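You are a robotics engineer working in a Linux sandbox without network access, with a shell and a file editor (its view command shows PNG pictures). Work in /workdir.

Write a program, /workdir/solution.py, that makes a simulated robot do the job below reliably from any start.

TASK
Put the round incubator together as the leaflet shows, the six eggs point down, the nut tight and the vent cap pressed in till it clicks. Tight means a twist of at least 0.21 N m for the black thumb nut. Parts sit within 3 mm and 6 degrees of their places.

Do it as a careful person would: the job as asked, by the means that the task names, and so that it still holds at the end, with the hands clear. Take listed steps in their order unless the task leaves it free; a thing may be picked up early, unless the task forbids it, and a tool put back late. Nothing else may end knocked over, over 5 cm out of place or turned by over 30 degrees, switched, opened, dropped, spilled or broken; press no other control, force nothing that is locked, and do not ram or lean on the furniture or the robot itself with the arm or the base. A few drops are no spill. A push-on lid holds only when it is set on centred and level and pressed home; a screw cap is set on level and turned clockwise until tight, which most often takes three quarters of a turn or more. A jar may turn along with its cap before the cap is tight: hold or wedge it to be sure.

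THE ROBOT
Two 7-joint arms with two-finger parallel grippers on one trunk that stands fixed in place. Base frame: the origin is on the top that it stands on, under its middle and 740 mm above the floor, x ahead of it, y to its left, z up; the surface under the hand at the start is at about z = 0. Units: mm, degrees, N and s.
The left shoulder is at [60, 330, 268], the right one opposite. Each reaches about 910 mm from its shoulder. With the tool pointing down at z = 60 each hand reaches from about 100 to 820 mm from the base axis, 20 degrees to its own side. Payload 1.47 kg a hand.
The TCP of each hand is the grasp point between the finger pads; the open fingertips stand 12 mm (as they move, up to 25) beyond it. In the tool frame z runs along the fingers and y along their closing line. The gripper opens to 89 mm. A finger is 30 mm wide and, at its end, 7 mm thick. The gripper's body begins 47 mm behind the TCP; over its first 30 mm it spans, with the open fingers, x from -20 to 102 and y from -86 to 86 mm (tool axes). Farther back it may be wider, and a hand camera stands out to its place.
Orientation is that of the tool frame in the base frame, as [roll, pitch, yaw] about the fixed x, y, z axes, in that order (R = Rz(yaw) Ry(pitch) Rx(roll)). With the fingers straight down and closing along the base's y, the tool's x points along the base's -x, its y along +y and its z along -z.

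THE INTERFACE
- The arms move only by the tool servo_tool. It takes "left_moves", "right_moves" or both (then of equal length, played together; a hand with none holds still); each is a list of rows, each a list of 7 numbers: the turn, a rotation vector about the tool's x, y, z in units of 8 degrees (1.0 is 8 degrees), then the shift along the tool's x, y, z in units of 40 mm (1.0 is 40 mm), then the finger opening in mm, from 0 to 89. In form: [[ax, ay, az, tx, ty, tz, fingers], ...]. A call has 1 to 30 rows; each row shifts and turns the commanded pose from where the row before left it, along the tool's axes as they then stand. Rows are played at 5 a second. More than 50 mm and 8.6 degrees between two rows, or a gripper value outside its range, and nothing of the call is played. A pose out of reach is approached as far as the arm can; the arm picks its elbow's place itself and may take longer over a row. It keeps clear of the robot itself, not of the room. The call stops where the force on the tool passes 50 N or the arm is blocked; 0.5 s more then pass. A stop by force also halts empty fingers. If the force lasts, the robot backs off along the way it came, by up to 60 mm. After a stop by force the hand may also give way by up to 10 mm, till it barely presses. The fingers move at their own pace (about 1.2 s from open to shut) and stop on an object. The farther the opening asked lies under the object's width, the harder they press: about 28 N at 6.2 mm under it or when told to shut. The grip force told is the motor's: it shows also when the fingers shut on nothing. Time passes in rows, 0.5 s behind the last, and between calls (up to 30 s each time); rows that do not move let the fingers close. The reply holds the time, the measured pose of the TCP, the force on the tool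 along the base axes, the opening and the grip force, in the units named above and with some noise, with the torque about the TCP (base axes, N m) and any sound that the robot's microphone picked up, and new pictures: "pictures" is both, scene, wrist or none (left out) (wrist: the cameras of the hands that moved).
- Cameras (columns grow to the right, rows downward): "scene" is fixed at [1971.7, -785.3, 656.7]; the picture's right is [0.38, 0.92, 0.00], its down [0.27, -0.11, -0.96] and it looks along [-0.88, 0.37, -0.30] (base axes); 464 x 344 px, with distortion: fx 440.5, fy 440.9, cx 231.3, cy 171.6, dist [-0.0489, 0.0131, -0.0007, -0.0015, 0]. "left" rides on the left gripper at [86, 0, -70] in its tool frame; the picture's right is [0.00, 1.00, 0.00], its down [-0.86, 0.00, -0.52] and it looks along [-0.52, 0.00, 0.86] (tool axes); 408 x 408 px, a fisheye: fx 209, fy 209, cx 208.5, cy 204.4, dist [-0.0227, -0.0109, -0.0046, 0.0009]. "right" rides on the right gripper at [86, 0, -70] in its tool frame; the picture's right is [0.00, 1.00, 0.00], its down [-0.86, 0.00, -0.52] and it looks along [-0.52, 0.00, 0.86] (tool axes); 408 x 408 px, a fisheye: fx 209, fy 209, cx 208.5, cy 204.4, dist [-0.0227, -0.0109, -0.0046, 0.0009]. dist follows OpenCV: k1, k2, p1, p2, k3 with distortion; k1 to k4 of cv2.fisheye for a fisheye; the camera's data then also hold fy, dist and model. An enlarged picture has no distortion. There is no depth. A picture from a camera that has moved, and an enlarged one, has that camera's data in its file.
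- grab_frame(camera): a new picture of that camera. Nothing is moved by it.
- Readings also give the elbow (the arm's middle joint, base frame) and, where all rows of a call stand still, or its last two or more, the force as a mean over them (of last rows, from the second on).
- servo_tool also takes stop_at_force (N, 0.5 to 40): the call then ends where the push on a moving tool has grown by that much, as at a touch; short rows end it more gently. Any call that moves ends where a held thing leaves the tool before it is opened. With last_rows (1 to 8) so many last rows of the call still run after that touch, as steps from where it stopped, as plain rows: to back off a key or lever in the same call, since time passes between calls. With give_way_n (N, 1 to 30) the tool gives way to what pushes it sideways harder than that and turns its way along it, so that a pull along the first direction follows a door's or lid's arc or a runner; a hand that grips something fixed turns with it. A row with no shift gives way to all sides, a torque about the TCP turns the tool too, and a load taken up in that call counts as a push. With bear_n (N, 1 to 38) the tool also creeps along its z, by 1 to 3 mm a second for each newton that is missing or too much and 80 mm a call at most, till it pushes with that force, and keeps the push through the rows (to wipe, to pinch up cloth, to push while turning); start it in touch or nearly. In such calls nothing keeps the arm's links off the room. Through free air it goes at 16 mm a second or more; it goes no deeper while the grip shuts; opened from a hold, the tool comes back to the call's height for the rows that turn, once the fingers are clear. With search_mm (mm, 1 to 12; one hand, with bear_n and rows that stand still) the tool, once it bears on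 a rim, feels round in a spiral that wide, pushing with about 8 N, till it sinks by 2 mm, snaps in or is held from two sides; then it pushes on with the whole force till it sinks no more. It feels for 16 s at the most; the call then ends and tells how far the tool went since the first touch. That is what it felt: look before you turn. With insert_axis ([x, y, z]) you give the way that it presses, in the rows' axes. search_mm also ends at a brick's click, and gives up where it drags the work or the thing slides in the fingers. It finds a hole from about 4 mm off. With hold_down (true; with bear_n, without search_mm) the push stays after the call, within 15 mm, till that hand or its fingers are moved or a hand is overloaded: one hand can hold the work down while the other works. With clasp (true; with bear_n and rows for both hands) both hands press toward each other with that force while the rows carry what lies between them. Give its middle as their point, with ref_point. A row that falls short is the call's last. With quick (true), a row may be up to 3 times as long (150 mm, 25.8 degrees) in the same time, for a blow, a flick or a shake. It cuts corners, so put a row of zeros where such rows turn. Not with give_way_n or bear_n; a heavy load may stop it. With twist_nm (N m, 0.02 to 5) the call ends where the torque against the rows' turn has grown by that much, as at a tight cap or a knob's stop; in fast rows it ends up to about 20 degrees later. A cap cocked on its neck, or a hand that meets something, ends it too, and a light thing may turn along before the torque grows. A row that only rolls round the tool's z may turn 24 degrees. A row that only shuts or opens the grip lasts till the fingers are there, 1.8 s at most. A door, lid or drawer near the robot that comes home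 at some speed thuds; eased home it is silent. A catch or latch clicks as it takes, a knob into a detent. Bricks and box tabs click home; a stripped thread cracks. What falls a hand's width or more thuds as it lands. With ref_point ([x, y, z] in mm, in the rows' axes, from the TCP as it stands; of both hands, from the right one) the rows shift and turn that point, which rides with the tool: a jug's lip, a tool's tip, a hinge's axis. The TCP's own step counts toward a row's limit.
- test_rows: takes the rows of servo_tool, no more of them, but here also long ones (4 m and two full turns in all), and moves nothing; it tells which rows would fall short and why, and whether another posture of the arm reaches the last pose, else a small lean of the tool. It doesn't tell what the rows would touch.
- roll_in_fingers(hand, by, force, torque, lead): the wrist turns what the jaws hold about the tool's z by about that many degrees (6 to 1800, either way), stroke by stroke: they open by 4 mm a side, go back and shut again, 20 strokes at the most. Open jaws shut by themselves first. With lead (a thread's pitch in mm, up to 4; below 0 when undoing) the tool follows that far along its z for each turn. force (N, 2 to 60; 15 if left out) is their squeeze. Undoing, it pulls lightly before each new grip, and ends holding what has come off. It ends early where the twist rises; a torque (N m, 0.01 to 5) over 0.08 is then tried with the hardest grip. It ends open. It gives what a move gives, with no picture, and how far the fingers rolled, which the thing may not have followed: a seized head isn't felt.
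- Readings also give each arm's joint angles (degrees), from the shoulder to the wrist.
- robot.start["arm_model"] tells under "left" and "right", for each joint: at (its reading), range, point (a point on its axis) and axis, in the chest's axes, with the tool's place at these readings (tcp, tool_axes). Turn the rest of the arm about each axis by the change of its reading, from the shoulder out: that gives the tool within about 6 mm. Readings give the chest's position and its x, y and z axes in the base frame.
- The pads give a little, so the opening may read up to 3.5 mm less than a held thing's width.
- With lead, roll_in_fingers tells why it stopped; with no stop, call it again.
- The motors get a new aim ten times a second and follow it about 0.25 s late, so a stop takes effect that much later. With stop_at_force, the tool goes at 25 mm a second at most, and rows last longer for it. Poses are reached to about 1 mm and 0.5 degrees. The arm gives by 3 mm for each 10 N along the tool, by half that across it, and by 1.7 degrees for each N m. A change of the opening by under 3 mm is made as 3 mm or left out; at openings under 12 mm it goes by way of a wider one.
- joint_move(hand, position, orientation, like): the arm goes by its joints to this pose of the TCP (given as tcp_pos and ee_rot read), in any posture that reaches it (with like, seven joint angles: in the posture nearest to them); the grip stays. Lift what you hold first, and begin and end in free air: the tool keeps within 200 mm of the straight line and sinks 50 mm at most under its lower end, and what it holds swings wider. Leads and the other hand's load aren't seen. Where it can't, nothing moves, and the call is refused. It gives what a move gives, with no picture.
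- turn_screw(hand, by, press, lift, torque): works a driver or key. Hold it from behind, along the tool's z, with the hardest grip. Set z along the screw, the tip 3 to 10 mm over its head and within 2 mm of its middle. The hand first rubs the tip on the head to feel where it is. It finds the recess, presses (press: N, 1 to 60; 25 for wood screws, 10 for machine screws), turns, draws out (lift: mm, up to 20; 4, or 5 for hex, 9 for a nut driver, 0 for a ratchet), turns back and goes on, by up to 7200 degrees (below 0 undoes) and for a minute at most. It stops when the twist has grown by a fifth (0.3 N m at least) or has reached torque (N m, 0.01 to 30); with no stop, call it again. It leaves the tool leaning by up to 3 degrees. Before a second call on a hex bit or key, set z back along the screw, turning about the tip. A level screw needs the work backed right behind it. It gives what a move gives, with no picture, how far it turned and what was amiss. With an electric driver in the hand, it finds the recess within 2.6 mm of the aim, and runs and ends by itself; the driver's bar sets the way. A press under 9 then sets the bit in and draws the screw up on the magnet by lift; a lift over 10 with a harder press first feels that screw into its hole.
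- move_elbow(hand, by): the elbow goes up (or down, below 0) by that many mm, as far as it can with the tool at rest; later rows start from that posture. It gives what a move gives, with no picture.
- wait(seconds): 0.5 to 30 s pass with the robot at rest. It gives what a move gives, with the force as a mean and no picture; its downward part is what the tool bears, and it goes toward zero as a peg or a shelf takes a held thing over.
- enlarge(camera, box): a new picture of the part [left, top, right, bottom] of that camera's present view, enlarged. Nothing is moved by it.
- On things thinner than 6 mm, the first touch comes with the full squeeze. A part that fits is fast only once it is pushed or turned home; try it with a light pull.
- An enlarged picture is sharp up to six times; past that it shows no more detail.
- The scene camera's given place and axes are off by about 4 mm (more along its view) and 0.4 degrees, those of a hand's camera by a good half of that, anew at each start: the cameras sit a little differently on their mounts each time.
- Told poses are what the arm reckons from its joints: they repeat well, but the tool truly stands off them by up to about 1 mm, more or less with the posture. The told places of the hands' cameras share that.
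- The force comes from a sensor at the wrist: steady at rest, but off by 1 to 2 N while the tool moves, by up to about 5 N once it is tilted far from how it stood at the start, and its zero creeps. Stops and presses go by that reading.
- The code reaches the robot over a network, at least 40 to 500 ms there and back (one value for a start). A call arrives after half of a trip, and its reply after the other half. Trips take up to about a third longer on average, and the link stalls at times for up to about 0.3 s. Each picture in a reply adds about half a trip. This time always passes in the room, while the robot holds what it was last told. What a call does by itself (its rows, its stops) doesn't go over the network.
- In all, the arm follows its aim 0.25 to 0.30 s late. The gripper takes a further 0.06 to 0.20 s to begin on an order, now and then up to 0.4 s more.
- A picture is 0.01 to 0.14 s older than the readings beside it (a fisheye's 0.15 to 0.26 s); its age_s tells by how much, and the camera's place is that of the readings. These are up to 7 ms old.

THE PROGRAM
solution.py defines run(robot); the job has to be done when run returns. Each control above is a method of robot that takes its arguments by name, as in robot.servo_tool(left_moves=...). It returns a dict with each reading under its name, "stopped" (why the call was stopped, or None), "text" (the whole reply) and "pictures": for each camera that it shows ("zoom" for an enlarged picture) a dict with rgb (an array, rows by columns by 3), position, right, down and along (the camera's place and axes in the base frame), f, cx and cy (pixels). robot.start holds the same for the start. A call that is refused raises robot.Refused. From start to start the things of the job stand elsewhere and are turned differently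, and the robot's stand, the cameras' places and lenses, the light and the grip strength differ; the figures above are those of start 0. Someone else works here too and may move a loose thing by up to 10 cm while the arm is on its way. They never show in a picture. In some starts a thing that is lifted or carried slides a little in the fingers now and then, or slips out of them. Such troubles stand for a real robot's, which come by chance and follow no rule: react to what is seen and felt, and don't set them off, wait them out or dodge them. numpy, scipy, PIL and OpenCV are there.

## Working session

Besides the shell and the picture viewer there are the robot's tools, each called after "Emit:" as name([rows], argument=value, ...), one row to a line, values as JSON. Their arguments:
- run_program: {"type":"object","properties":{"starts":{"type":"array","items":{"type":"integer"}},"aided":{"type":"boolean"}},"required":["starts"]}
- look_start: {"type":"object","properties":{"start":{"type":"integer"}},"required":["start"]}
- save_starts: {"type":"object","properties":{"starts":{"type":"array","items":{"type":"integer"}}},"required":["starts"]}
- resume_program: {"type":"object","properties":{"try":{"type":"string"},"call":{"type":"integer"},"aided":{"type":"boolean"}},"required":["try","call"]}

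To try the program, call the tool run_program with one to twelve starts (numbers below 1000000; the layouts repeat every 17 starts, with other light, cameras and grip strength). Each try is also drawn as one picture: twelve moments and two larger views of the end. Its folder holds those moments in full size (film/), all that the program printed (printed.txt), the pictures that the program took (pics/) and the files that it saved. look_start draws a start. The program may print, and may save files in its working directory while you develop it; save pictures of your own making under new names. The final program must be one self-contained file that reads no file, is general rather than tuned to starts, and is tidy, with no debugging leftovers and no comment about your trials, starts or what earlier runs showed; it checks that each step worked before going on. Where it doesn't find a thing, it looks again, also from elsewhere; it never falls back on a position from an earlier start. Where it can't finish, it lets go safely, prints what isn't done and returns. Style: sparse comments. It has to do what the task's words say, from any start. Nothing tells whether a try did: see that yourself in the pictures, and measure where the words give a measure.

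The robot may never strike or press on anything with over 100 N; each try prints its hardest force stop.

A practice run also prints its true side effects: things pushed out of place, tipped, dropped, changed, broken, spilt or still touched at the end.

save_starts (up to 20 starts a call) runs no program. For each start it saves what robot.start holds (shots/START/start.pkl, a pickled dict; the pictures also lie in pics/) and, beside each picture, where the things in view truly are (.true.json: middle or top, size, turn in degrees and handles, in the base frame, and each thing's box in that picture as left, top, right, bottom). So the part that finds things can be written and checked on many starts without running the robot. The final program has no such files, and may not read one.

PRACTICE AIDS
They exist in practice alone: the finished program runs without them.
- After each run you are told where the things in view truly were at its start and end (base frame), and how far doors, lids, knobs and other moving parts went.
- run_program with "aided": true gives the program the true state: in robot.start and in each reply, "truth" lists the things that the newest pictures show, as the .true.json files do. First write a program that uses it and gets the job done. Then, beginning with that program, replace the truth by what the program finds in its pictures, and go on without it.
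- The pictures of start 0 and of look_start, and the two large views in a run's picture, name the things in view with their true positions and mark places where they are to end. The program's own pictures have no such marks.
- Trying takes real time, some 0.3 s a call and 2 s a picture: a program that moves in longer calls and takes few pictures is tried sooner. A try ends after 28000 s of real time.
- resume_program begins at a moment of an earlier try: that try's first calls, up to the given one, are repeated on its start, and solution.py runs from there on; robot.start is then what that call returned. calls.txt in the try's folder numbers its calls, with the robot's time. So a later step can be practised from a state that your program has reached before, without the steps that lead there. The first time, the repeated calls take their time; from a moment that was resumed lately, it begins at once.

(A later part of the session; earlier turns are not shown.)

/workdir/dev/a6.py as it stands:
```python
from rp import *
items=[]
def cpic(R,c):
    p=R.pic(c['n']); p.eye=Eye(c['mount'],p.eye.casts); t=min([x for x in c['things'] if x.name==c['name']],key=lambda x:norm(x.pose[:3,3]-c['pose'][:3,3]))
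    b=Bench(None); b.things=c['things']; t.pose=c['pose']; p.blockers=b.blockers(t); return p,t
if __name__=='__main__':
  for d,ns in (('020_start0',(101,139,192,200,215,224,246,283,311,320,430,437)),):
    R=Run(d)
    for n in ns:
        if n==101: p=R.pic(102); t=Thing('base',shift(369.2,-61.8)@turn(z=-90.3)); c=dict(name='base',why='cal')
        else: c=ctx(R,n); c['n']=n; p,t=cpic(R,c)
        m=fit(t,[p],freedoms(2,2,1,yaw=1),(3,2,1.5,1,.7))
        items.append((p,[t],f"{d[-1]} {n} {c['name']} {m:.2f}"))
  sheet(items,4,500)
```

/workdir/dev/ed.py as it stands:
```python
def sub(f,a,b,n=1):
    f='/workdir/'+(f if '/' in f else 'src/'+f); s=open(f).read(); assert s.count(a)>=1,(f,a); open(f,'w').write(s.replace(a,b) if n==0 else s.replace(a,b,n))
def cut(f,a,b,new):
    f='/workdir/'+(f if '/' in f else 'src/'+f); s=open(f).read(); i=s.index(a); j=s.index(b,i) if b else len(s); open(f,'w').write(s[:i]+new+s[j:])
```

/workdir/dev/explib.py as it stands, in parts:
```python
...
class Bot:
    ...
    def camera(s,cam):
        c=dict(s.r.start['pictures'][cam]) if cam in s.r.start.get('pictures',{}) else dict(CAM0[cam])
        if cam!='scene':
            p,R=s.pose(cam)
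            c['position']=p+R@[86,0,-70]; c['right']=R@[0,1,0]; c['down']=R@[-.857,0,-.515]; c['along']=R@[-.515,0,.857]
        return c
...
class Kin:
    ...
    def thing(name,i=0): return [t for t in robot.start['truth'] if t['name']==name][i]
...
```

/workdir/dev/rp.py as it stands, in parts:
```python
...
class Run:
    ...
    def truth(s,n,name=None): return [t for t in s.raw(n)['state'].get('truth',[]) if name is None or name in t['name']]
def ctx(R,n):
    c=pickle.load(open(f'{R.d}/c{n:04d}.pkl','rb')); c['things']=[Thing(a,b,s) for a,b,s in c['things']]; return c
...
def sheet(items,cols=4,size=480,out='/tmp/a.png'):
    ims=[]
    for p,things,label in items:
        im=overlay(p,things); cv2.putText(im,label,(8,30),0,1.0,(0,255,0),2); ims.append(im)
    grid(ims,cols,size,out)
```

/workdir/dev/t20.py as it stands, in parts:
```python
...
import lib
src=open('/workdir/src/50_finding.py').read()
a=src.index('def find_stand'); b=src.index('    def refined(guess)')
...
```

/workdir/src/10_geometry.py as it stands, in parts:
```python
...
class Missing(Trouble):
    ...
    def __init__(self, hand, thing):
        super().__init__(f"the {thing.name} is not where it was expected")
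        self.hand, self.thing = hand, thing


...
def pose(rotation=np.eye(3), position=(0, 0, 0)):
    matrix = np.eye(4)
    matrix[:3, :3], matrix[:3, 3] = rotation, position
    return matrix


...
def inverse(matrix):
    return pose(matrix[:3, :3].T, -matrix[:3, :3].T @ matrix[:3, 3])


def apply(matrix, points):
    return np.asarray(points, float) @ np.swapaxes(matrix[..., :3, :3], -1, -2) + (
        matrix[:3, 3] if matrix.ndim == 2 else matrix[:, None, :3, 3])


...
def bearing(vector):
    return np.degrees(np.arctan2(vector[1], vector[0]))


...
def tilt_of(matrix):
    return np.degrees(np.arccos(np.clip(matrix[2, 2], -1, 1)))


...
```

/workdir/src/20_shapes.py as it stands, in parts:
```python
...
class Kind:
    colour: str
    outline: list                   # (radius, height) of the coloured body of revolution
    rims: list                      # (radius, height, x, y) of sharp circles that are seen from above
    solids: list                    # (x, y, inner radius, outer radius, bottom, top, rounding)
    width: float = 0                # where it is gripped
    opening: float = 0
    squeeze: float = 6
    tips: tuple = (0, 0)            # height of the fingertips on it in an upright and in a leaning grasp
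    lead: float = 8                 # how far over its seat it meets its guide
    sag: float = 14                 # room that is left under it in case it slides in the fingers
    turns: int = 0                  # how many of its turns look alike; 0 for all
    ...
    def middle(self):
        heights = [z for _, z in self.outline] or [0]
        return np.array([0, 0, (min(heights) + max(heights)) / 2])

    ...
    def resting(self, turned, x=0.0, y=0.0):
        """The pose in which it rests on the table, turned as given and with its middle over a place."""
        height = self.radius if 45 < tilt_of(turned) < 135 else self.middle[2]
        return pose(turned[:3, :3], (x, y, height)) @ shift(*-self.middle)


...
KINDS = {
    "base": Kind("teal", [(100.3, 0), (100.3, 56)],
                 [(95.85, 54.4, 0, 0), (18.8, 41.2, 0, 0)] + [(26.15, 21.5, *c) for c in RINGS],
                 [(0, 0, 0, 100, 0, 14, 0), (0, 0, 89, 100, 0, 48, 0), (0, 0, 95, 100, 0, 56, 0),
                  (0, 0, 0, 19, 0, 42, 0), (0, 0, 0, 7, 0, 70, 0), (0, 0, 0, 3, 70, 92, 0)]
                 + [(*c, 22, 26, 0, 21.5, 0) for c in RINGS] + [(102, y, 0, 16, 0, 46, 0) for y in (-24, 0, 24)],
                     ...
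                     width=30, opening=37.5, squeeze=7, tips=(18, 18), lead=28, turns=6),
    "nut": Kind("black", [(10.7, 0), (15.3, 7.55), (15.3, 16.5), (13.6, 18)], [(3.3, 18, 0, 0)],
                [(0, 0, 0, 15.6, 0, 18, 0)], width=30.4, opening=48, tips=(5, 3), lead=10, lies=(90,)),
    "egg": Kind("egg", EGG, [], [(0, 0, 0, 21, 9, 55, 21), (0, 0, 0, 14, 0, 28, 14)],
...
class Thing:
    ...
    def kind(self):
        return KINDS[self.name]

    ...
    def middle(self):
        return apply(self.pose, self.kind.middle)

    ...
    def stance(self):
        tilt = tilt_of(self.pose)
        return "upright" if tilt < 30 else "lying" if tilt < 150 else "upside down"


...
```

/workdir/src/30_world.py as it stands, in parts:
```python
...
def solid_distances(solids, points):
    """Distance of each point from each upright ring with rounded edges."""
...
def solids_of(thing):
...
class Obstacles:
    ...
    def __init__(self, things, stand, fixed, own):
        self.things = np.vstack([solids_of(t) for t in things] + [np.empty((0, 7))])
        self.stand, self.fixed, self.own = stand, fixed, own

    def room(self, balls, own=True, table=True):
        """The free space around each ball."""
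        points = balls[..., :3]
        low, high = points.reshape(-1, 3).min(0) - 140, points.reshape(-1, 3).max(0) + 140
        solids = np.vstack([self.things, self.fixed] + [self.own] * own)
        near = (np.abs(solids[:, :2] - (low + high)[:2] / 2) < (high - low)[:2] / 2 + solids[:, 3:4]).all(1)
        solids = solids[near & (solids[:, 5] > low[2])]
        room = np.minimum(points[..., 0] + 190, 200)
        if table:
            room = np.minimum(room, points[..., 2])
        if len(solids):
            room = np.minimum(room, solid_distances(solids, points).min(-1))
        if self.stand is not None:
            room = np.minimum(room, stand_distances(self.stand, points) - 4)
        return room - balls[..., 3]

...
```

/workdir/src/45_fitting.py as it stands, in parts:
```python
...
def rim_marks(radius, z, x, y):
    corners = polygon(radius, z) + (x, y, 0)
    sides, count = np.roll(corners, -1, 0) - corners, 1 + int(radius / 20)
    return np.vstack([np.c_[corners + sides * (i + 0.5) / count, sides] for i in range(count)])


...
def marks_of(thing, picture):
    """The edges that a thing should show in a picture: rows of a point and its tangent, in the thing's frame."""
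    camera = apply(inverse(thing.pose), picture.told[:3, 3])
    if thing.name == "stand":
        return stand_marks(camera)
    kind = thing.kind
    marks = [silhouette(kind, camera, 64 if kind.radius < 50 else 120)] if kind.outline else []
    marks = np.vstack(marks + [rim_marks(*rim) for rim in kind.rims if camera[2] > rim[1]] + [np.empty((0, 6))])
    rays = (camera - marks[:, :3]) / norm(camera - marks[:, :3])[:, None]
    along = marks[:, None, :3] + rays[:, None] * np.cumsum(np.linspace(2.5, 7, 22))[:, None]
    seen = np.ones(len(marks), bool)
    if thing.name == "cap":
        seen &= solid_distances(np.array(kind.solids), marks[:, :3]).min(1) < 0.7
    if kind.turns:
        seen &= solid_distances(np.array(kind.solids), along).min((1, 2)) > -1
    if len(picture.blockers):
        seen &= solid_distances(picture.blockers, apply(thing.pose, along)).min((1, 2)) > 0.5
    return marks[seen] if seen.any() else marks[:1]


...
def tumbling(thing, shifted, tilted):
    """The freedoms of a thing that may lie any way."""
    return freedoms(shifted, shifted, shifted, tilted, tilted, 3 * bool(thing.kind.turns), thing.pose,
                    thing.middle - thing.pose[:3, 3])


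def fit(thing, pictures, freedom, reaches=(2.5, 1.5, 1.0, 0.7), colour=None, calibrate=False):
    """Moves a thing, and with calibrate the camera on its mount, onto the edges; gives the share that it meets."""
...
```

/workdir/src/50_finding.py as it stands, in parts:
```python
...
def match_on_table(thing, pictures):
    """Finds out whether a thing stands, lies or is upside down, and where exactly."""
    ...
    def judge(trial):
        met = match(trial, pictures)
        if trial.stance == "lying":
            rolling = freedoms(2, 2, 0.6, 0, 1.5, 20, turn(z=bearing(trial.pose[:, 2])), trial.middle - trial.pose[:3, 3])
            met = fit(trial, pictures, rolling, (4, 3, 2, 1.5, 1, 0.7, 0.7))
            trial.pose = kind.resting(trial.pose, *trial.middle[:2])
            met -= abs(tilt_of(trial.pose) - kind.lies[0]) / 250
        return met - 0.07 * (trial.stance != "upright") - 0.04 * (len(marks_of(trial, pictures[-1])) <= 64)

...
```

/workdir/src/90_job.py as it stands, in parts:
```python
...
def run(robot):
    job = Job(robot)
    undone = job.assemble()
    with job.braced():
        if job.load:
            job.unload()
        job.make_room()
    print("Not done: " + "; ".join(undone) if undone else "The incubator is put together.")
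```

View /tmp/a.png

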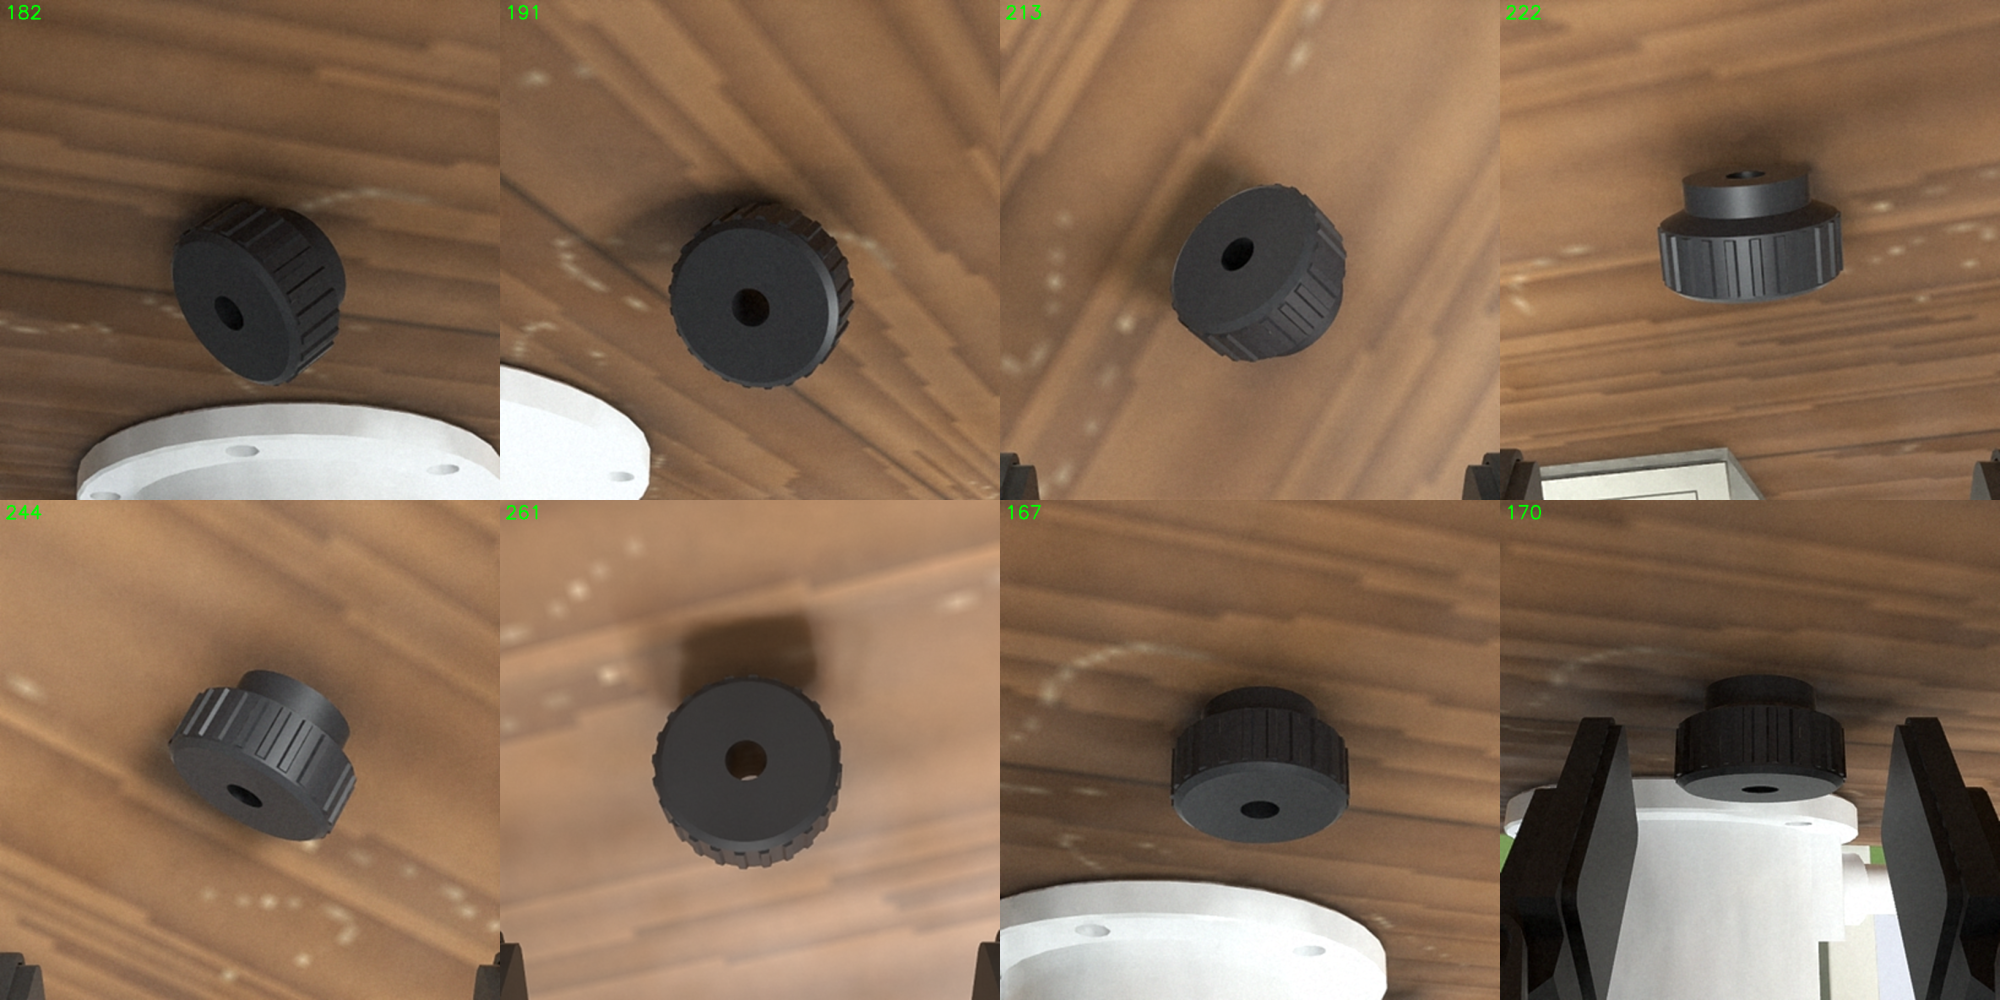

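```bash
cd /workdir; for d in runs/0[2-6]*_start*; do if [ -f $d/printed.txt ] && [ -f $d/log.txt ] && grep -q "calibrate" $d/log.txt; then echo "$(basename $d): $(grep -v '^twist' $d/printed.txt | sed 's/ is not where it was expected/?/; s/the \(left\|right\) hand did not get through: stopped in row [0-9]* ([a-z ]*): the held thing left the tool.*/SLIP/; s/The incubator is put together./OK/; s/^the //' | uniq -c | awk '{c=$1; $1=""; printf "%s%s;", substr($0,1,40), (c>1?"x"c:"")}' | cut -c1-170)"; fi; done; grep -h "truth egg holder\|truth.*tray\|truth.*holder" runs/*/log.txt | head
```

```text
020_start0:  base is not where it was seen; right arm cannot go the planned wayx2; carousel is no longer in its place; nut is no longer in its place; base has movedx10; Not done: put
020_start12:  carousel is no longer in its placex10; Not done: put the carousel on; put the ;
020_start2:  base has moved; carousel is no longer in its placex9; Not done: put the carousel on; put the ;
020_start3:  fingers did not get around the pot; carousel is no longer in its place; base has moved; carousel is no longer in its placex4; fingers did not get around the eggx3; right
020_start4:  pot is no longer in its place; carousel is no longer in its place; fingers did not get around the eggx2; right arm cannot go the planned way; egg is no longer in its pla
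020_start8:  left hand did not get through: out of r; carousel is no longer in its placex7; right arm cannot go the planned wayx4; fingers did not get around the eggx12; base has mov
023_start0:  [0. 0.31 0.33 0.34 0.44 0.38]; base was not found againx9; SLIP; base was not found againx21; SLIP; base was not found againx4; Not done: put the eggs in; put the dome;
023_start5:  SLIPx2; base was not found againx2; [0. 0.37 0.3 0.34 0.28 0.11]; SLIPx2; fingers did not close on the eggx2; egg?; fingers did not close on the egg; right arm cannot go
023_start7:  base was not found again; [0. 0.43 0.3 0.27 0.31 0.06 0.09 0.26 0; fingers did not close on the eggx2; egg slipped out; fingers did not close on the egg; egg slipped out
023_start9:  left hand cannot look at the basex3; Not done: find the base; put the pots i;
029_start0:  [0. 0.24 0.43 0.43 0.31 0.28]; left arm cannot go the planned way; OK;
029_start2:  [0. 0.35 0.32 0.38 0.24 0.21]; SLIP; egg?; no way to take the egg was foundx29; Not done: put the eggs in; put the dome;
029_start7:  base?; carousel did not go in; [0. 0.24 0.4 0.48 0.31 0.24]; OK;
029_start9:  right arm cannot go the planned way; [0. 0.31 0.47 0.23 0.27 0.11 0.13 0.41]; egg?; OK;
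031_start10:  [0. 0.33 0.14 0.12 0.05 0.18 0.36]; OK;
031_start11:  [0. 0.36 0.52 0.42 0.29 0.21]; right arm cannot go the planned wayx6; joint_move was refused: it found no way; right arm cannot go the planned wayx3; joint_move was refu
031_start12:  nut did not go in; nut does not run downx3; Not done: tighten the nut; put the eggs;
031_start13:  fingers did not get around the pot; base?; [0. 0.34 0.35 0.27 0.28 0.31]; OK;
031_start14:  base is not where it was seenx3; Not done: find the base; put the pots i;
031_start15:  pot?; carousel?; [0. 0.38 0.26 0.37 0.39 0.26]; SLIP; no way to take the egg was foundx19;
031_start16:  base is not where it was seen; left arm cannot go the planned way; pot did not go in; [ 0. -0.01 0. 0. -0.01 0. -0.01 -0.01 0; [0. 0.15 0.06 0.32 0.25 0.39]; OK;
031_start3:  [0. 0.5 0.38 0.29 0.22 0.07]; egg?; left hand did not get through: out of r; no way onward with the egg was found; left hand did not get through: out of rx28; Not done: 
031_start4:  [0. 0.52 0.26 0.18 0.13 0.1 0.33]; OK;
031_start8:  right arm cannot go the planned wayx4; joint_move was refused: it found no wayx2; right arm cannot go the planned wayx2; joint_move was refused: it found no way; right a
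041_start12:  pot?; [ 0. 0. -0.03 0.13 -0.07 0.18 0.32 0.37; egg?x16; no way to take the egg was foundx10; Not done: put the eggs in; put the dome;
041_start14:  base?; [0. 0. 0.02 0.02 0.06 0.2 0.23 0.25 0.3; right arm cannot go the planned wayx3; OK;
041_start15:  carousel does not sit in the fingers as; left hand did not get through: stopped ; base?; [ 0. 0. 0.12 -0.06 -0.01 0.26 0.29 0.35; no way to take the egg was foundx30; No
041_start16:  pot did not go in; base?; [ 0. 0. 0.01 -0.04 0.07 0.19 0.21 0.25 ; no way onward with the cap was foundx2; OK;
041_start3:  left hand did not get through: out of r; [ 0. 0. -0.03 0.08 -0.08 0.19 0.2 0.27 ; OK;
041_start5:  [ 0. 0. -0.03 -0.06 -0.01 0.3 0.2 0.28 ; OK;
041_start8:  right arm cannot go the planned wayx6; [ 0. 0. -0.13 -0.14 -0.09 0.23 0.25 0.3; OK;
047_start1:  no way to move the leaflet's stand was x4; Not done: free the parts under the leaf;
047_start6:  pot?; [ 0. 0. -0.1 -0.09 -0.03 0.13 0.18 0.31; no way to move the leaflet's stand was x4; Not done: put the leaflet's stand back;
048_start1:  carousel?; joint_move was refused: it found no way; [ 0. 0. -0.06 -0.07 -0.03 -0.01 0.16 0.; OK;
048_start12:  [0. 0. 0.08 0.12 0.02 0.18 0.23 0.32 0.; egg?x15; egg did not go in; egg?x3; fingers did not close on the egg; Not done: put the eggs in; put the dome;
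048_start15:  nut?; [ 0. 0. -0.06 -0.19 0.11 0.18 0.36 0.36; OK;
048_start6:  [0. 0. 0.02 0.04 0.06 0.24 0.27 0.29 0.; OK;
049_start12:  pot?; [ 0. 0. -0.04 0.09 0.02 0.2 0.29 0.25 0; egg does not sit in the fingers as it s; OK;
049_start170:  pot?; [ 0. 0. 0. 0.01 -0.01 0.19 0.26 0.29 0.; SLIP; egg?x3; Not done: put the eggs in; put the dome;
049_start171:  pot?; [0. 0. 0. 0. 0.01 0.01 0.04 0.03 0.04 0; nut?x5; Not done: tighten the nut; put the eggs;
049_start175:  [ 0. 0. -0.02 0.07 -0.01 0.33 0.35]; SLIP; egg?; OK;
049_start176:  [ 0. 0. -0.03 0.05 0.1 0.28 0.21 0.25 0; OK;
054_start170:  [ 0. 0. -0.04 -0.05 -0.04 0.1 0.19 0.15; right hand did not get through: out of x2; Not done: put the cap in; press the cap;
054_start171:  pot?; base?; [ 0. 0. 0.04 -0.02 -0.02 0.08 -0.04 0.1; [ 0. 0. -0.06 -0.03 -0.07 0.08 0.04 0.2; egg?x20; OK;
054_start172:  base?; [ 0. 0. 0.07 0.02 -0.07 0.11 0.13 0.25 ; egg?; OK;
054_start173:  [0. 0. 0.07 0.04 0.07 0.18 0.22 0.3 0.2; OK;
054_start174:  [ 0. 0. -0.08 -0.01 0.02 0.12 0.07 0.21; OK;
060_start194:  OK;
060_start195:  nut?x6; Not done: put the nut on; tighten the n;
060_start196:  right arm cannot go the planned way; OK;
060_start198:  base?; right arm cannot go the planned wayx2; fingers did not get around the cap; OK;
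060_start199:  OK;
062_start195:  SLIP; nut?x9; Not done: put the nut on; tighten the n;
062_start197:  base?; SLIP; dome?x9; Not done: put the dome on; put the cap ;
062_start201:  pot?; OK;
062_start203:  pot did not go in; SLIP; cap?x2; OK;
062_start204:  pot?; cap?; OK;
062_start215:  base?; OK;
 754.6 #391       truth hatching egg holder [657.0, -102.0, 13.0] tilt 0 yaw 0.0
 827.0 #401       truth hatching egg holder [232.0, 91.0, 13.0] tilt 0 yaw -179.0
 709.0 #317       truth hatching egg holder [237.0, 95.0, 13.0] tilt 0 yaw -178.0
 656.9 #292       truth hatching egg holder [260.0, 94.0, 13.0] tilt 0 yaw -180.0
```

```bash
cd /workdir; grep -l "truth hatching egg holder" runs/*/log.txt; for f in $(grep -l "truth hatching egg holder" runs/*/log.txt); do echo == $f; grep -m1 "^ *[0-9.]* #[0-9]* stock" $f | grep -o "('holder[^)]*)"; grep -B6 -A8 "truth hatching egg holder" $f | cut -c1-200; done; for f in runs/054_start172 runs/029_start9 runs/031_start3; do echo == $f; grep -B6 -A8 -m1 "egg is not where" $f/log.txt | cut -c1-200; done
```

```text
runs/020_start0/log.txt
runs/023_start5/log.txt
runs/041_start5/log.txt
runs/054_start172/log.txt
== runs/020_start0/log.txt
('holder', [657.0, -98.0], 0)
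 742.2 #381 PLAN egg right [596.9 -63.7   3.8] tilt 12.0 yaw -0.9 lean 12 heading 24 -> [311.1 -61.1  46. ] tilt 0.0 yaw 44.3 final
 745.1 #384   examine egg 0.9 [589.1 -68.2   3.4] tilt 2.3 yaw -1.3 moved [-7.78 -4.48 -0.38]
 745.1 #384   take False 59.7 0.2
 745.1 #384 PLAN egg right [589.1 -68.2   3.4] tilt 2.3 yaw -1.3 lean 0 heading 29 -> [311.1 -61.1  46. ] tilt 0.0 yaw 44.3 final
 747.6 #387   examine egg 0.89 [591.5 -68.4   3.8] tilt 3.2 yaw -1.2 moved [ 2.37 -0.28  0.39]
 752.5 #390   examine egg 0.73 [586.6 -68.9   3.3] tilt 6.9 yaw -1.6 moved [-4.85 -0.47 -0.46]
 754.6 #391       truth hatching egg holder [657.0, -102.0, 13.0] tilt 0 yaw 0.0
 754.6 #391   take True 41.6 17.4
 758.5 #392       truth hatching egg [310.0, -64.0, 131.0] tilt 3 yaw 49.0
 758.5 #393   hold 0.57 [ 0.53  0.83 -0.01 -0.    0.    0.  ] 0.93 [-1.06  0.84  1.88 -0.    8.72  0.  ] width 41.6
 758.5 #394   base 0.51 [368.2 -61.7   0. ] tilt 0.0 yaw -90.8
 760.6 #395       truth hatching egg [310.0, -59.0, 131.0] tilt 2 yaw 49.0
 763.2 #396       truth hatching egg [310.0, -60.0, 91.0] tilt 2 yaw 49.0
 769.3 #400     servo_tool {'stop_at_force': 3} stopped: stopped in row 8 (right hand): touch heard: None
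 769.3 #400       truth hatching egg [310.0, -60.0, 74.0] tilt 2 yaw 49.0
== runs/023_start5/log.txt
('holder', [239.0, 98.0], 0)
 808.0 #391   measure egg [0.93 0.93] [537.9  46.2  45.1] tilt 1.6 yaw -14.3 moved [-0.76 -0.04  0.17]
 808.0 #391 PLAN egg left [131.9 141.5  -0.7] tilt 0.0 yaw 0.0 lean 12 heading -75 -> [423.   45.3  44.9] tilt 0.0 yaw -29.3 final
 819.4 #397   examine egg 0.93 [129.3 141.1  -1.1] tilt 0.0 yaw 0.0 moved [-2.6  -0.4  -0.32]
 824.9 #399     servo_tool {'stop_at_force': 5} stopped: stopped in row 12 (left hand): touch heard: None
 824.9 #400   measure egg [0.93 0.93] [129.  141.3  -1.1] tilt 0.0 yaw 0.0 moved [-0.38  0.23 -0.08]
 827.0 #401       truth hatching egg [127.0, 146.0, 29.0] tilt 18 yaw 91.0
 827.0 #401       truth hatching egg holder [232.0, 91.0, 13.0] tilt 0 yaw -179.0
 828.7 #402       truth hatching egg [128.0, 175.0, 21.0] tilt 85 yaw 180.0
 828.7 #402 !! take the fingers did not close on the egg
 828.7 #402 PLAN egg left [129.  141.3  -1.1] tilt 0.0 yaw 0.0 lean 12 heading -30 -> [509.4  96.6  44.9] tilt 0.0 yaw 15.7 final
 828.7 #403       truth hatching egg [139.0, 178.0, 20.0] tilt 83 yaw -169.0
 832.9 #406   examine egg 0.22 [131.7 129.3  -0.1] tilt 0.0 yaw 0.0 moved [  2.7  -12.05   1.08]
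 832.9 #406 !! take the egg is not where it was expected
 836.4 #409   examine egg 0.71 [145.4 152.6  18.2] tilt 84.0 yaw 15.7 moved [  5.66 -28.17  18.17]
 836.4 #409   find_again egg [145.4 152.6  18.2] tilt 84.0 yaw 15.7
== runs/041_start5/log.txt
('holder', [239.0, 98.0], 0)
 688.1 #305   lower [0.52 0.16 0.31] [-0.2  0.5  0.7]
 691.0 #308   measure egg [0.95 0.95] [537.5  45.8  46. ] tilt 0.4 yaw -30.3 moved [-0.14 -0.01  0.  ]
 691.0 #308 PLAN egg left [131.1 142.1   0. ] tilt 0.0 yaw 0.0 lean 12 heading -75 -> [450.3  96.3  46. ] tilt 0.0 yaw 119.7 final
 700.6 #313   examine egg 0.94 [129.8 140.8   0. ] tilt 0.0 yaw 0.0 moved [-1.29 -1.32  0.  ]
 705.9 #316   measure egg [0.93 0.93] [129.5 141.   -0. ] tilt 0.0 yaw 0.0 moved [-0.31  0.18 -0.  ]
 709.0 #317       truth hatching egg [129.0, 143.0, 28.0] tilt 8 yaw 85.0
 709.0 #317       truth hatching egg holder [237.0, 95.0, 13.0] tilt 0 yaw -178.0
 709.0 #317   take True 40.8 20.4
 715.9 #318       truth hatching egg [447.0, 93.0, 103.0] tilt 7 yaw -155.0
 715.9 #319   hold [0.52 0.42] [-1.11 -0.63  0.24  0.    0.06 -0.  ] width 40.8
 715.9 #320   measure carousel [0.79 0.79] [479.3  45.3  42. ] tilt 0.0 yaw -0.3 moved [ 0.2  -0.59  0.  ]
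 718.6 #321       truth hatching egg [450.0, 93.0, 102.0] tilt 8 yaw -155.0
 720.4 #322       truth hatching egg [449.0, 93.0, 89.0] tilt 8 yaw -155.0
 726.4 #326     servo_tool {'stop_at_force': 3} stopped: stopped in row 6 (left hand): touch heard: None
 726.4 #326       truth hatching egg [451.0, 94.0, 77.0] tilt 8 yaw -155.0
== runs/054_start172/log.txt
('holder', [256.0, 94.0], 0)
 635.4 #279 PLAN egg left [254.   60.9   4. ] tilt 8.0 yaw 0.2 lean 8 heading -60 -> [422.3  44.3  46. ] tilt 0.0 yaw 14.8 final
 646.3 #285   examine 1 egg 0.92 [260.4  60.4   3.9] tilt 3.4 yaw -0.1 moved [ 6.43 -0.57 -0.06]
 646.3 #285   take False 60.0 0.1
 646.3 #285 PLAN egg left [260.4  60.4   3.9] tilt 3.4 yaw -0.1 lean 3 heading -60 -> [422.3  44.3  46. ] tilt 0.0 yaw 14.8 final
 649.8 #288   examine 1 egg 0.86 [260.6  59.9   3.9] tilt 3.9 yaw -0.1 moved [ 0.22 -0.44 -0.02]
 654.5 #291   measure egg [0.76 0.76] [260.8  60.1   3.9] tilt 3.9 yaw -0.1 moved [ 0.23  0.19 -0.  ]
 656.9 #292       truth hatching egg holder [260.0, 94.0, 13.0] tilt 0 yaw -180.0
 656.9 #292   take True 41.5 16.3
 659.4 #293       truth hatching egg [333.0, 46.0, 67.0] tilt 1 yaw -172.0
 659.4 #294   hold [0.54 0.74 0.39] [-1.65 -1.34  2.68  0.    0.62 -0.  ] width 41.5
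 664.9 #295       truth hatching egg [422.0, 46.0, 109.0] tilt 3 yaw -165.0
 664.9 #296   hold [0.76] [ 0.51  0.54  0.   -0.   -0.01 -0.  ] width 41.5
 664.9 #297   measure carousel [0.89 0.89] [480.7  45.9  42. ] tilt 0.0 yaw -0.4 moved [0.36 1.87 0.  ]
 669.0 #299       truth hatching egg [423.0, 46.0, 91.0] tilt 3 yaw -165.0
 675.1 #303     servo_tool {'stop_at_force': 3} stopped: stopped in row 8 (left hand): touch heard: None
== runs/054_start172
 753.4 #350       truth hatching egg [538.0, 45.0, 73.0] tilt 0 yaw 20.0
 754.8 #352   measure egg [0.93 0.94] [537.6  45.8  46. ] tilt 2.7 yaw -0.4 moved [-1.79  0.24  0.03]
 754.8 #352 PLAN egg left [260.2 291.3   0. ] tilt 0.0 yaw 0.0 lean 12 heading -15 -> [452.1  96.5  46. ] tilt 0.0 yaw 59.6 final
 763.4 #356       truth hatching egg [209.0, 285.0, 29.0] tilt 141 yaw -82.0
 763.4 #357       truth hatching egg [242.0, 289.0, 23.0] tilt 55 yaw -86.0
 763.4 #357   examine 1 egg 0.17 [238.  295.2  18.3] tilt 84.2 yaw -76.8 moved [-22.19   3.92  18.34]
 763.4 #357 !! take the egg is not where it was expected
 767.1 #358       truth hatching egg [232.0, 288.0, 21.0] tilt 84 yaw -84.0
 771.2 #361   examine 1 egg 0.81 [260.9 290.7  18.3] tilt 84.2 yaw -77.8 moved [28.32  3.02 18.33]
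 771.2 #361   find_on_table egg True [260.9 290.7  18.3] tilt 84.2 yaw -77.8
 771.2 #361   find_again egg [260.9 290.7  18.3] tilt 84.2 yaw -77.8
 771.2 #361 PLAN egg left [ 85.  177.2   0. ] tilt 0.0 yaw 0.0 lean 24 heading -75 -> [452.1  96.5  46. ] tilt 0.0 yaw -90.4 final
 779.0 #365   examine 1 egg 0.84 [ 84.1 177.8   0. ] tilt 0.0 yaw 0.0 moved [-0.85  0.56  0.  ]
 783.9 #368   measure egg [0.79 0.79] [ 84.  178.2   0. ] tilt 0.0 yaw 0.0 moved [-0.15  0.37  0.  ]
 786.3 #369       truth hatching egg [86.0, 177.0, 28.0] tilt 2 yaw 172.0
== runs/029_start9
 514.4 #235 PLAN egg right [510.3  28.3   0. ] tilt 0.0 yaw 0.0 lean 0 heading 45 -> [ 424.7 -114.9   46. ] tilt 0.0 yaw 3.2 final
 522.8 #240   examine egg 0.95 [508.3  26.2   0. ] tilt 0.0 yaw 0.0 moved [-1.98 -2.11  0.  ]
 524.1 #241     servo_tool {} stopped: None heard: thud
 524.1 #241       truth hatching egg [445.0, 56.0, 26.0] tilt 49 yaw -145.0
 527.2 #242       truth hatching egg [431.0, 62.0, 21.0] tilt 84 yaw -120.0
 527.2 #243   measure FAILED egg [0.22 0.21]
 527.2 #243 !! take the egg is not where it was expected
 535.0 #248   examine egg 0.91 [454.6  50.   18.2] tilt 84.0 yaw 61.8 moved [ 25.61 -14.91  18.24]
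 535.0 #248   find_on_table egg True [454.6  50.   18.2] tilt 84.0 yaw 61.8
 535.0 #248   find_again egg [454.6  50.   18.2] tilt 84.0 yaw 61.8
 535.0 #248 PLAN egg right [526.  95.   0.] tilt 0.0 yaw 0.0 lean 0 heading 45 -> [ 424.7 -114.9   46. ] tilt 0.0 yaw 3.2 final
 539.5 #252   examine egg 0.93 [524.7  92.8   0. ] tilt 0.0 yaw 0.0 moved [-1.35 -2.21  0.  ]
 543.6 #255   measure egg [0.95 0.95] [523.9  92.6  -0. ] tilt 0.0 yaw 0.0 moved [-0.76 -0.15 -0.  ]
 545.8 #256       truth hatching egg [525.0, 93.0, 28.0] tilt 2 yaw 95.0
 545.8 #256   take True 41.0 17.6
== runs/031_start3
 601.4 #294   measure egg [0.92 0.92] [488.3  42.1  46. ] tilt 0.5 yaw -1.4 moved [ 0.09 -0.16  0.  ]
 601.4 #294 PLAN egg left [228.7 311.1   0. ] tilt 0.0 yaw 0.0 lean 24 heading 0 -> [372.2  45.2  46. ] tilt 0.0 yaw -106.4 final
 609.9 #299   examine egg 0.9 [227.7 310.2   0. ] tilt 0.0 yaw 0.0 moved [-1.01 -0.91  0.  ]
 611.4 #300       truth hatching egg [203.0, 234.0, 23.0] tilt 56 yaw -19.0
 614.3 #301       truth hatching egg [200.0, 224.0, 21.0] tilt 84 yaw -17.0
 614.3 #302   measure FAILED egg [0.16 0.24]
 614.3 #302 !! take the egg is not where it was expected
 622.5 #307   examine egg 0.74 [193.9 198.8  18.2] tilt 84.0 yaw -18.3 moved [-11.49 -24.28  18.24]
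 622.5 #307   find_on_table egg True [193.9 198.8  18.2] tilt 84.0 yaw -18.3
 622.5 #307   find_again egg [193.9 198.8  18.2] tilt 84.0 yaw -18.3
 622.5 #307 PLAN egg left [52.2 97.9  0. ] tilt 0.0 yaw 0.0 lean 12 heading -240 -> [372.2  45.2  46. ] tilt 0.0 yaw 163.6 final
 631.1 #311   examine egg 0.96 [51.7 96.9  0. ] tilt 0.0 yaw 0.0 moved [-0.55 -1.02  0.  ]
 635.7 #314   measure egg [0.91 0.91] [51.9 97.1  0. ] tilt 0.0 yaw 0.0 moved [0.17 0.18 0.  ]
 638.0 #315   take True 40.9 16.4
 644.8 #316       truth hatching egg [364.0, 43.0, 104.0] tilt 1 yaw -9.0
```

```bash
cd /workdir; python - <<'EOF'
import sys; sys.path.insert(0,'dev')
from ed import *
sub('20_shapes.py','''rims: list                      # (radius, height, x, y) of sharp circles that are seen from above''',
 '''rims: list                      # (radius, height, x, y) of sharp circles, seen from below only at height 0''')
sub('20_shapes.py','''        height = self.radius if 45 < tilt_of(turned) < 135 else self.middle[2]
''','''        tilt = np.radians(tilt_of(turned) if self.lies else 0)
        height = max(r * np.sin(tilt) + (self.middle[2] - z) * np.cos(tilt) for r, z in self.outline + [(0, 0)])
''')
sub('20_shapes.py','''    "nut": Kind("black", [(10.7, 0), (15.3, 7.55), (15.3, 16.5), (13.6, 18)], [(3.3, 18, 0, 0)],
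                [(0, 0, 0, 15.6, 0, 18, 0)], width=30.4, opening=48, tips=(5, 3), lead=10, lies=(90,)),''',
'''    "nut": Kind("black", [(10, 0), (15.3, 7.8), (15.3, 16.5), (13.6, 18)], [(3.3, 18, 0, 0), (3.3, 0, 0, 0), (10, 0, 0, 0)],
                [(0, 0, 0, 10, 0, 7, 0), (0, 0, 0, 15.6, 7, 18, 0)],
                width=30.4, opening=48, tips=(5, 3), lead=10, lies=(90, 47)),''')
sub('20_shapes.py','''        return "upright" if tilt < 30 else "lying" if tilt < 150 else "upside down"
''','''        return "upright" if tilt < 30 or not self.kind.lies else "lying" if tilt < 150 else "upside down"

    @property
    def propped(self):
        """Whether it could not rest like this on the bare table."""
        return (self.pose[2, 3] > self.kind.resting(self.pose)[2, 3] + 3
                or min(abs(tilt_of(self.pose) - tilt) for tilt in (0, 180, *self.kind.lies)) > 8)
''')
sub('30_world.py','''        self.things = np.vstack([solids_of(t) for t in things] + [np.empty((0, 7))])
        self.stand, self.fixed, self.own = stand, fixed, own
''','''        self.level = np.vstack([fixed] + [solids_of(t) for t in things if tilt_of(t.pose) < 5])
        self.tilted = [(inverse(t.pose), np.array(t.kind.solids)) for t in things if tilt_of(t.pose) >= 5]
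        self.stand, self.own = stand, own
''')
sub('30_world.py','''np.vstack([self.things, self.fixed] + [self.own] * own)''','''np.vstack([self.level] + [self.own] * own)''')
sub('30_world.py','''        if self.stand is not None:
''','''        for frame, shape in self.tilted:
            room = np.minimum(room, solid_distances(shape, apply(frame, points)).min(-1))
        if self.stand is not None:
''')
sub('45_fitting.py','''    marks = np.vstack(marks + [rim_marks(*rim) for rim in kind.rims if camera[2] > rim[1]] + [np.empty((0, 6))])
''','''    marks += [rim_marks(*rim) for rim in kind.rims if (camera[2] > rim[1]) == (rim[1] > 0)]
    marks = np.vstack(marks + [np.empty((0, 6))])
''')
sub('45_fitting.py','''    if thing.name == "cap":''','''    if thing.name in ("cap", "nut"):''')
sub('50_finding.py','''            met -= abs(tilt_of(trial.pose) - kind.lies[0]) / 250''','''            met -= min(abs(tilt_of(trial.pose) - kind.lies[0]) / 250, 0.06)''')
EOF
cat > dev/a18.py <<'EOF'
from a6 import *
import lib
R=Run('062_start195')
K=KINDS['nut']
def one(n):
    c=ctx(R,n); c['n']=n; p,t=cpic(R,c); return p,t
cs=[one(n) for n in (182,191,213,222,244,261,167,170)]
items=[]
for n,(p,t) in zip((182,191,213,222,244,261,167,170),cs):
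    m=match_on_table(t,[p]); print(n,round(m,2),t.middle,round(tilt_of(t.pose),1),round(bearing(t.pose[:,2])),[ (x['centre'],x['tilt']) for x in R.truth(n,'nut')])
    items.append((p,[t],f"{n} {m:.2f} {tilt_of(t.pose):.0f}"))
sheet(items,4,500)
for rb,zd in ((9.6,7.8),(10,7.8),(10.4,7.8),(10.8,7.8),(10.4,7),(10.4,8.4)):
    K.outline[0]=(rb,0); K.outline[1]=(15.3,zd); K.rims[2]=(rb,0,0,0); K.solids[0]=(0,0,0,rb,0,7,0)
    print(rb,zd,np.array([fit(copy(t),[p],tumbling(t,2,3)) for p,t in cs]))
EOF
cd dev; python a18.py
```

```text
182 0.71 [108.36 192.83  13.45] 46.9 -4 [([108.0, 194.0, 13.0], 47)]
191 0.7 [107.71 194.67  13.45] 47.3 -6 [([108.0, 194.0, 13.0], 47)]
213 0.77 [198.95  96.55  13.45] 48.2 80 [([200.0, 95.0, 13.0], 47)]
222 0.55 [195.97 102.22  15.31] 89.4 178 [([200.0, 95.0, 13.0], 47)]
244 0.81 [199.86  96.03  13.45] 46.7 80 [([200.0, 95.0, 13.0], 47)]
261 0.67 [199.34  94.05  13.45] 47.8 80 [([200.0, 95.0, 13.0], 47)]
167 0.94 [ 70.07 195.04   9.  ] 0.0 0 [([69.0, 196.0, 9.0], 0)]
170 0.96 [ 69.89 196.46   9.  ] 0.0 0 [([69.0, 196.0, 9.0], 0)]
9.6 7.8 [0.77 0.92 0.86 0.62 0.9  0.88 0.87 0.93]
10 7.8 [0.86 0.92 0.92 0.59 0.96 0.88 0.95 0.96]
10.4 7.8 [0.9  0.92 0.95 0.64 0.97 0.88 0.97 0.96]
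10.8 7.8 [0.93 0.92 0.91 0.61 0.94 0.88 0.94 0.93]
10.4 7 [0.88 0.9  0.92 0.63 0.96 0.87 0.94 0.95]
10.4 8.4 [0.9  0.91 0.92 0.61 0.96 0.89 0.96 0.94]
```

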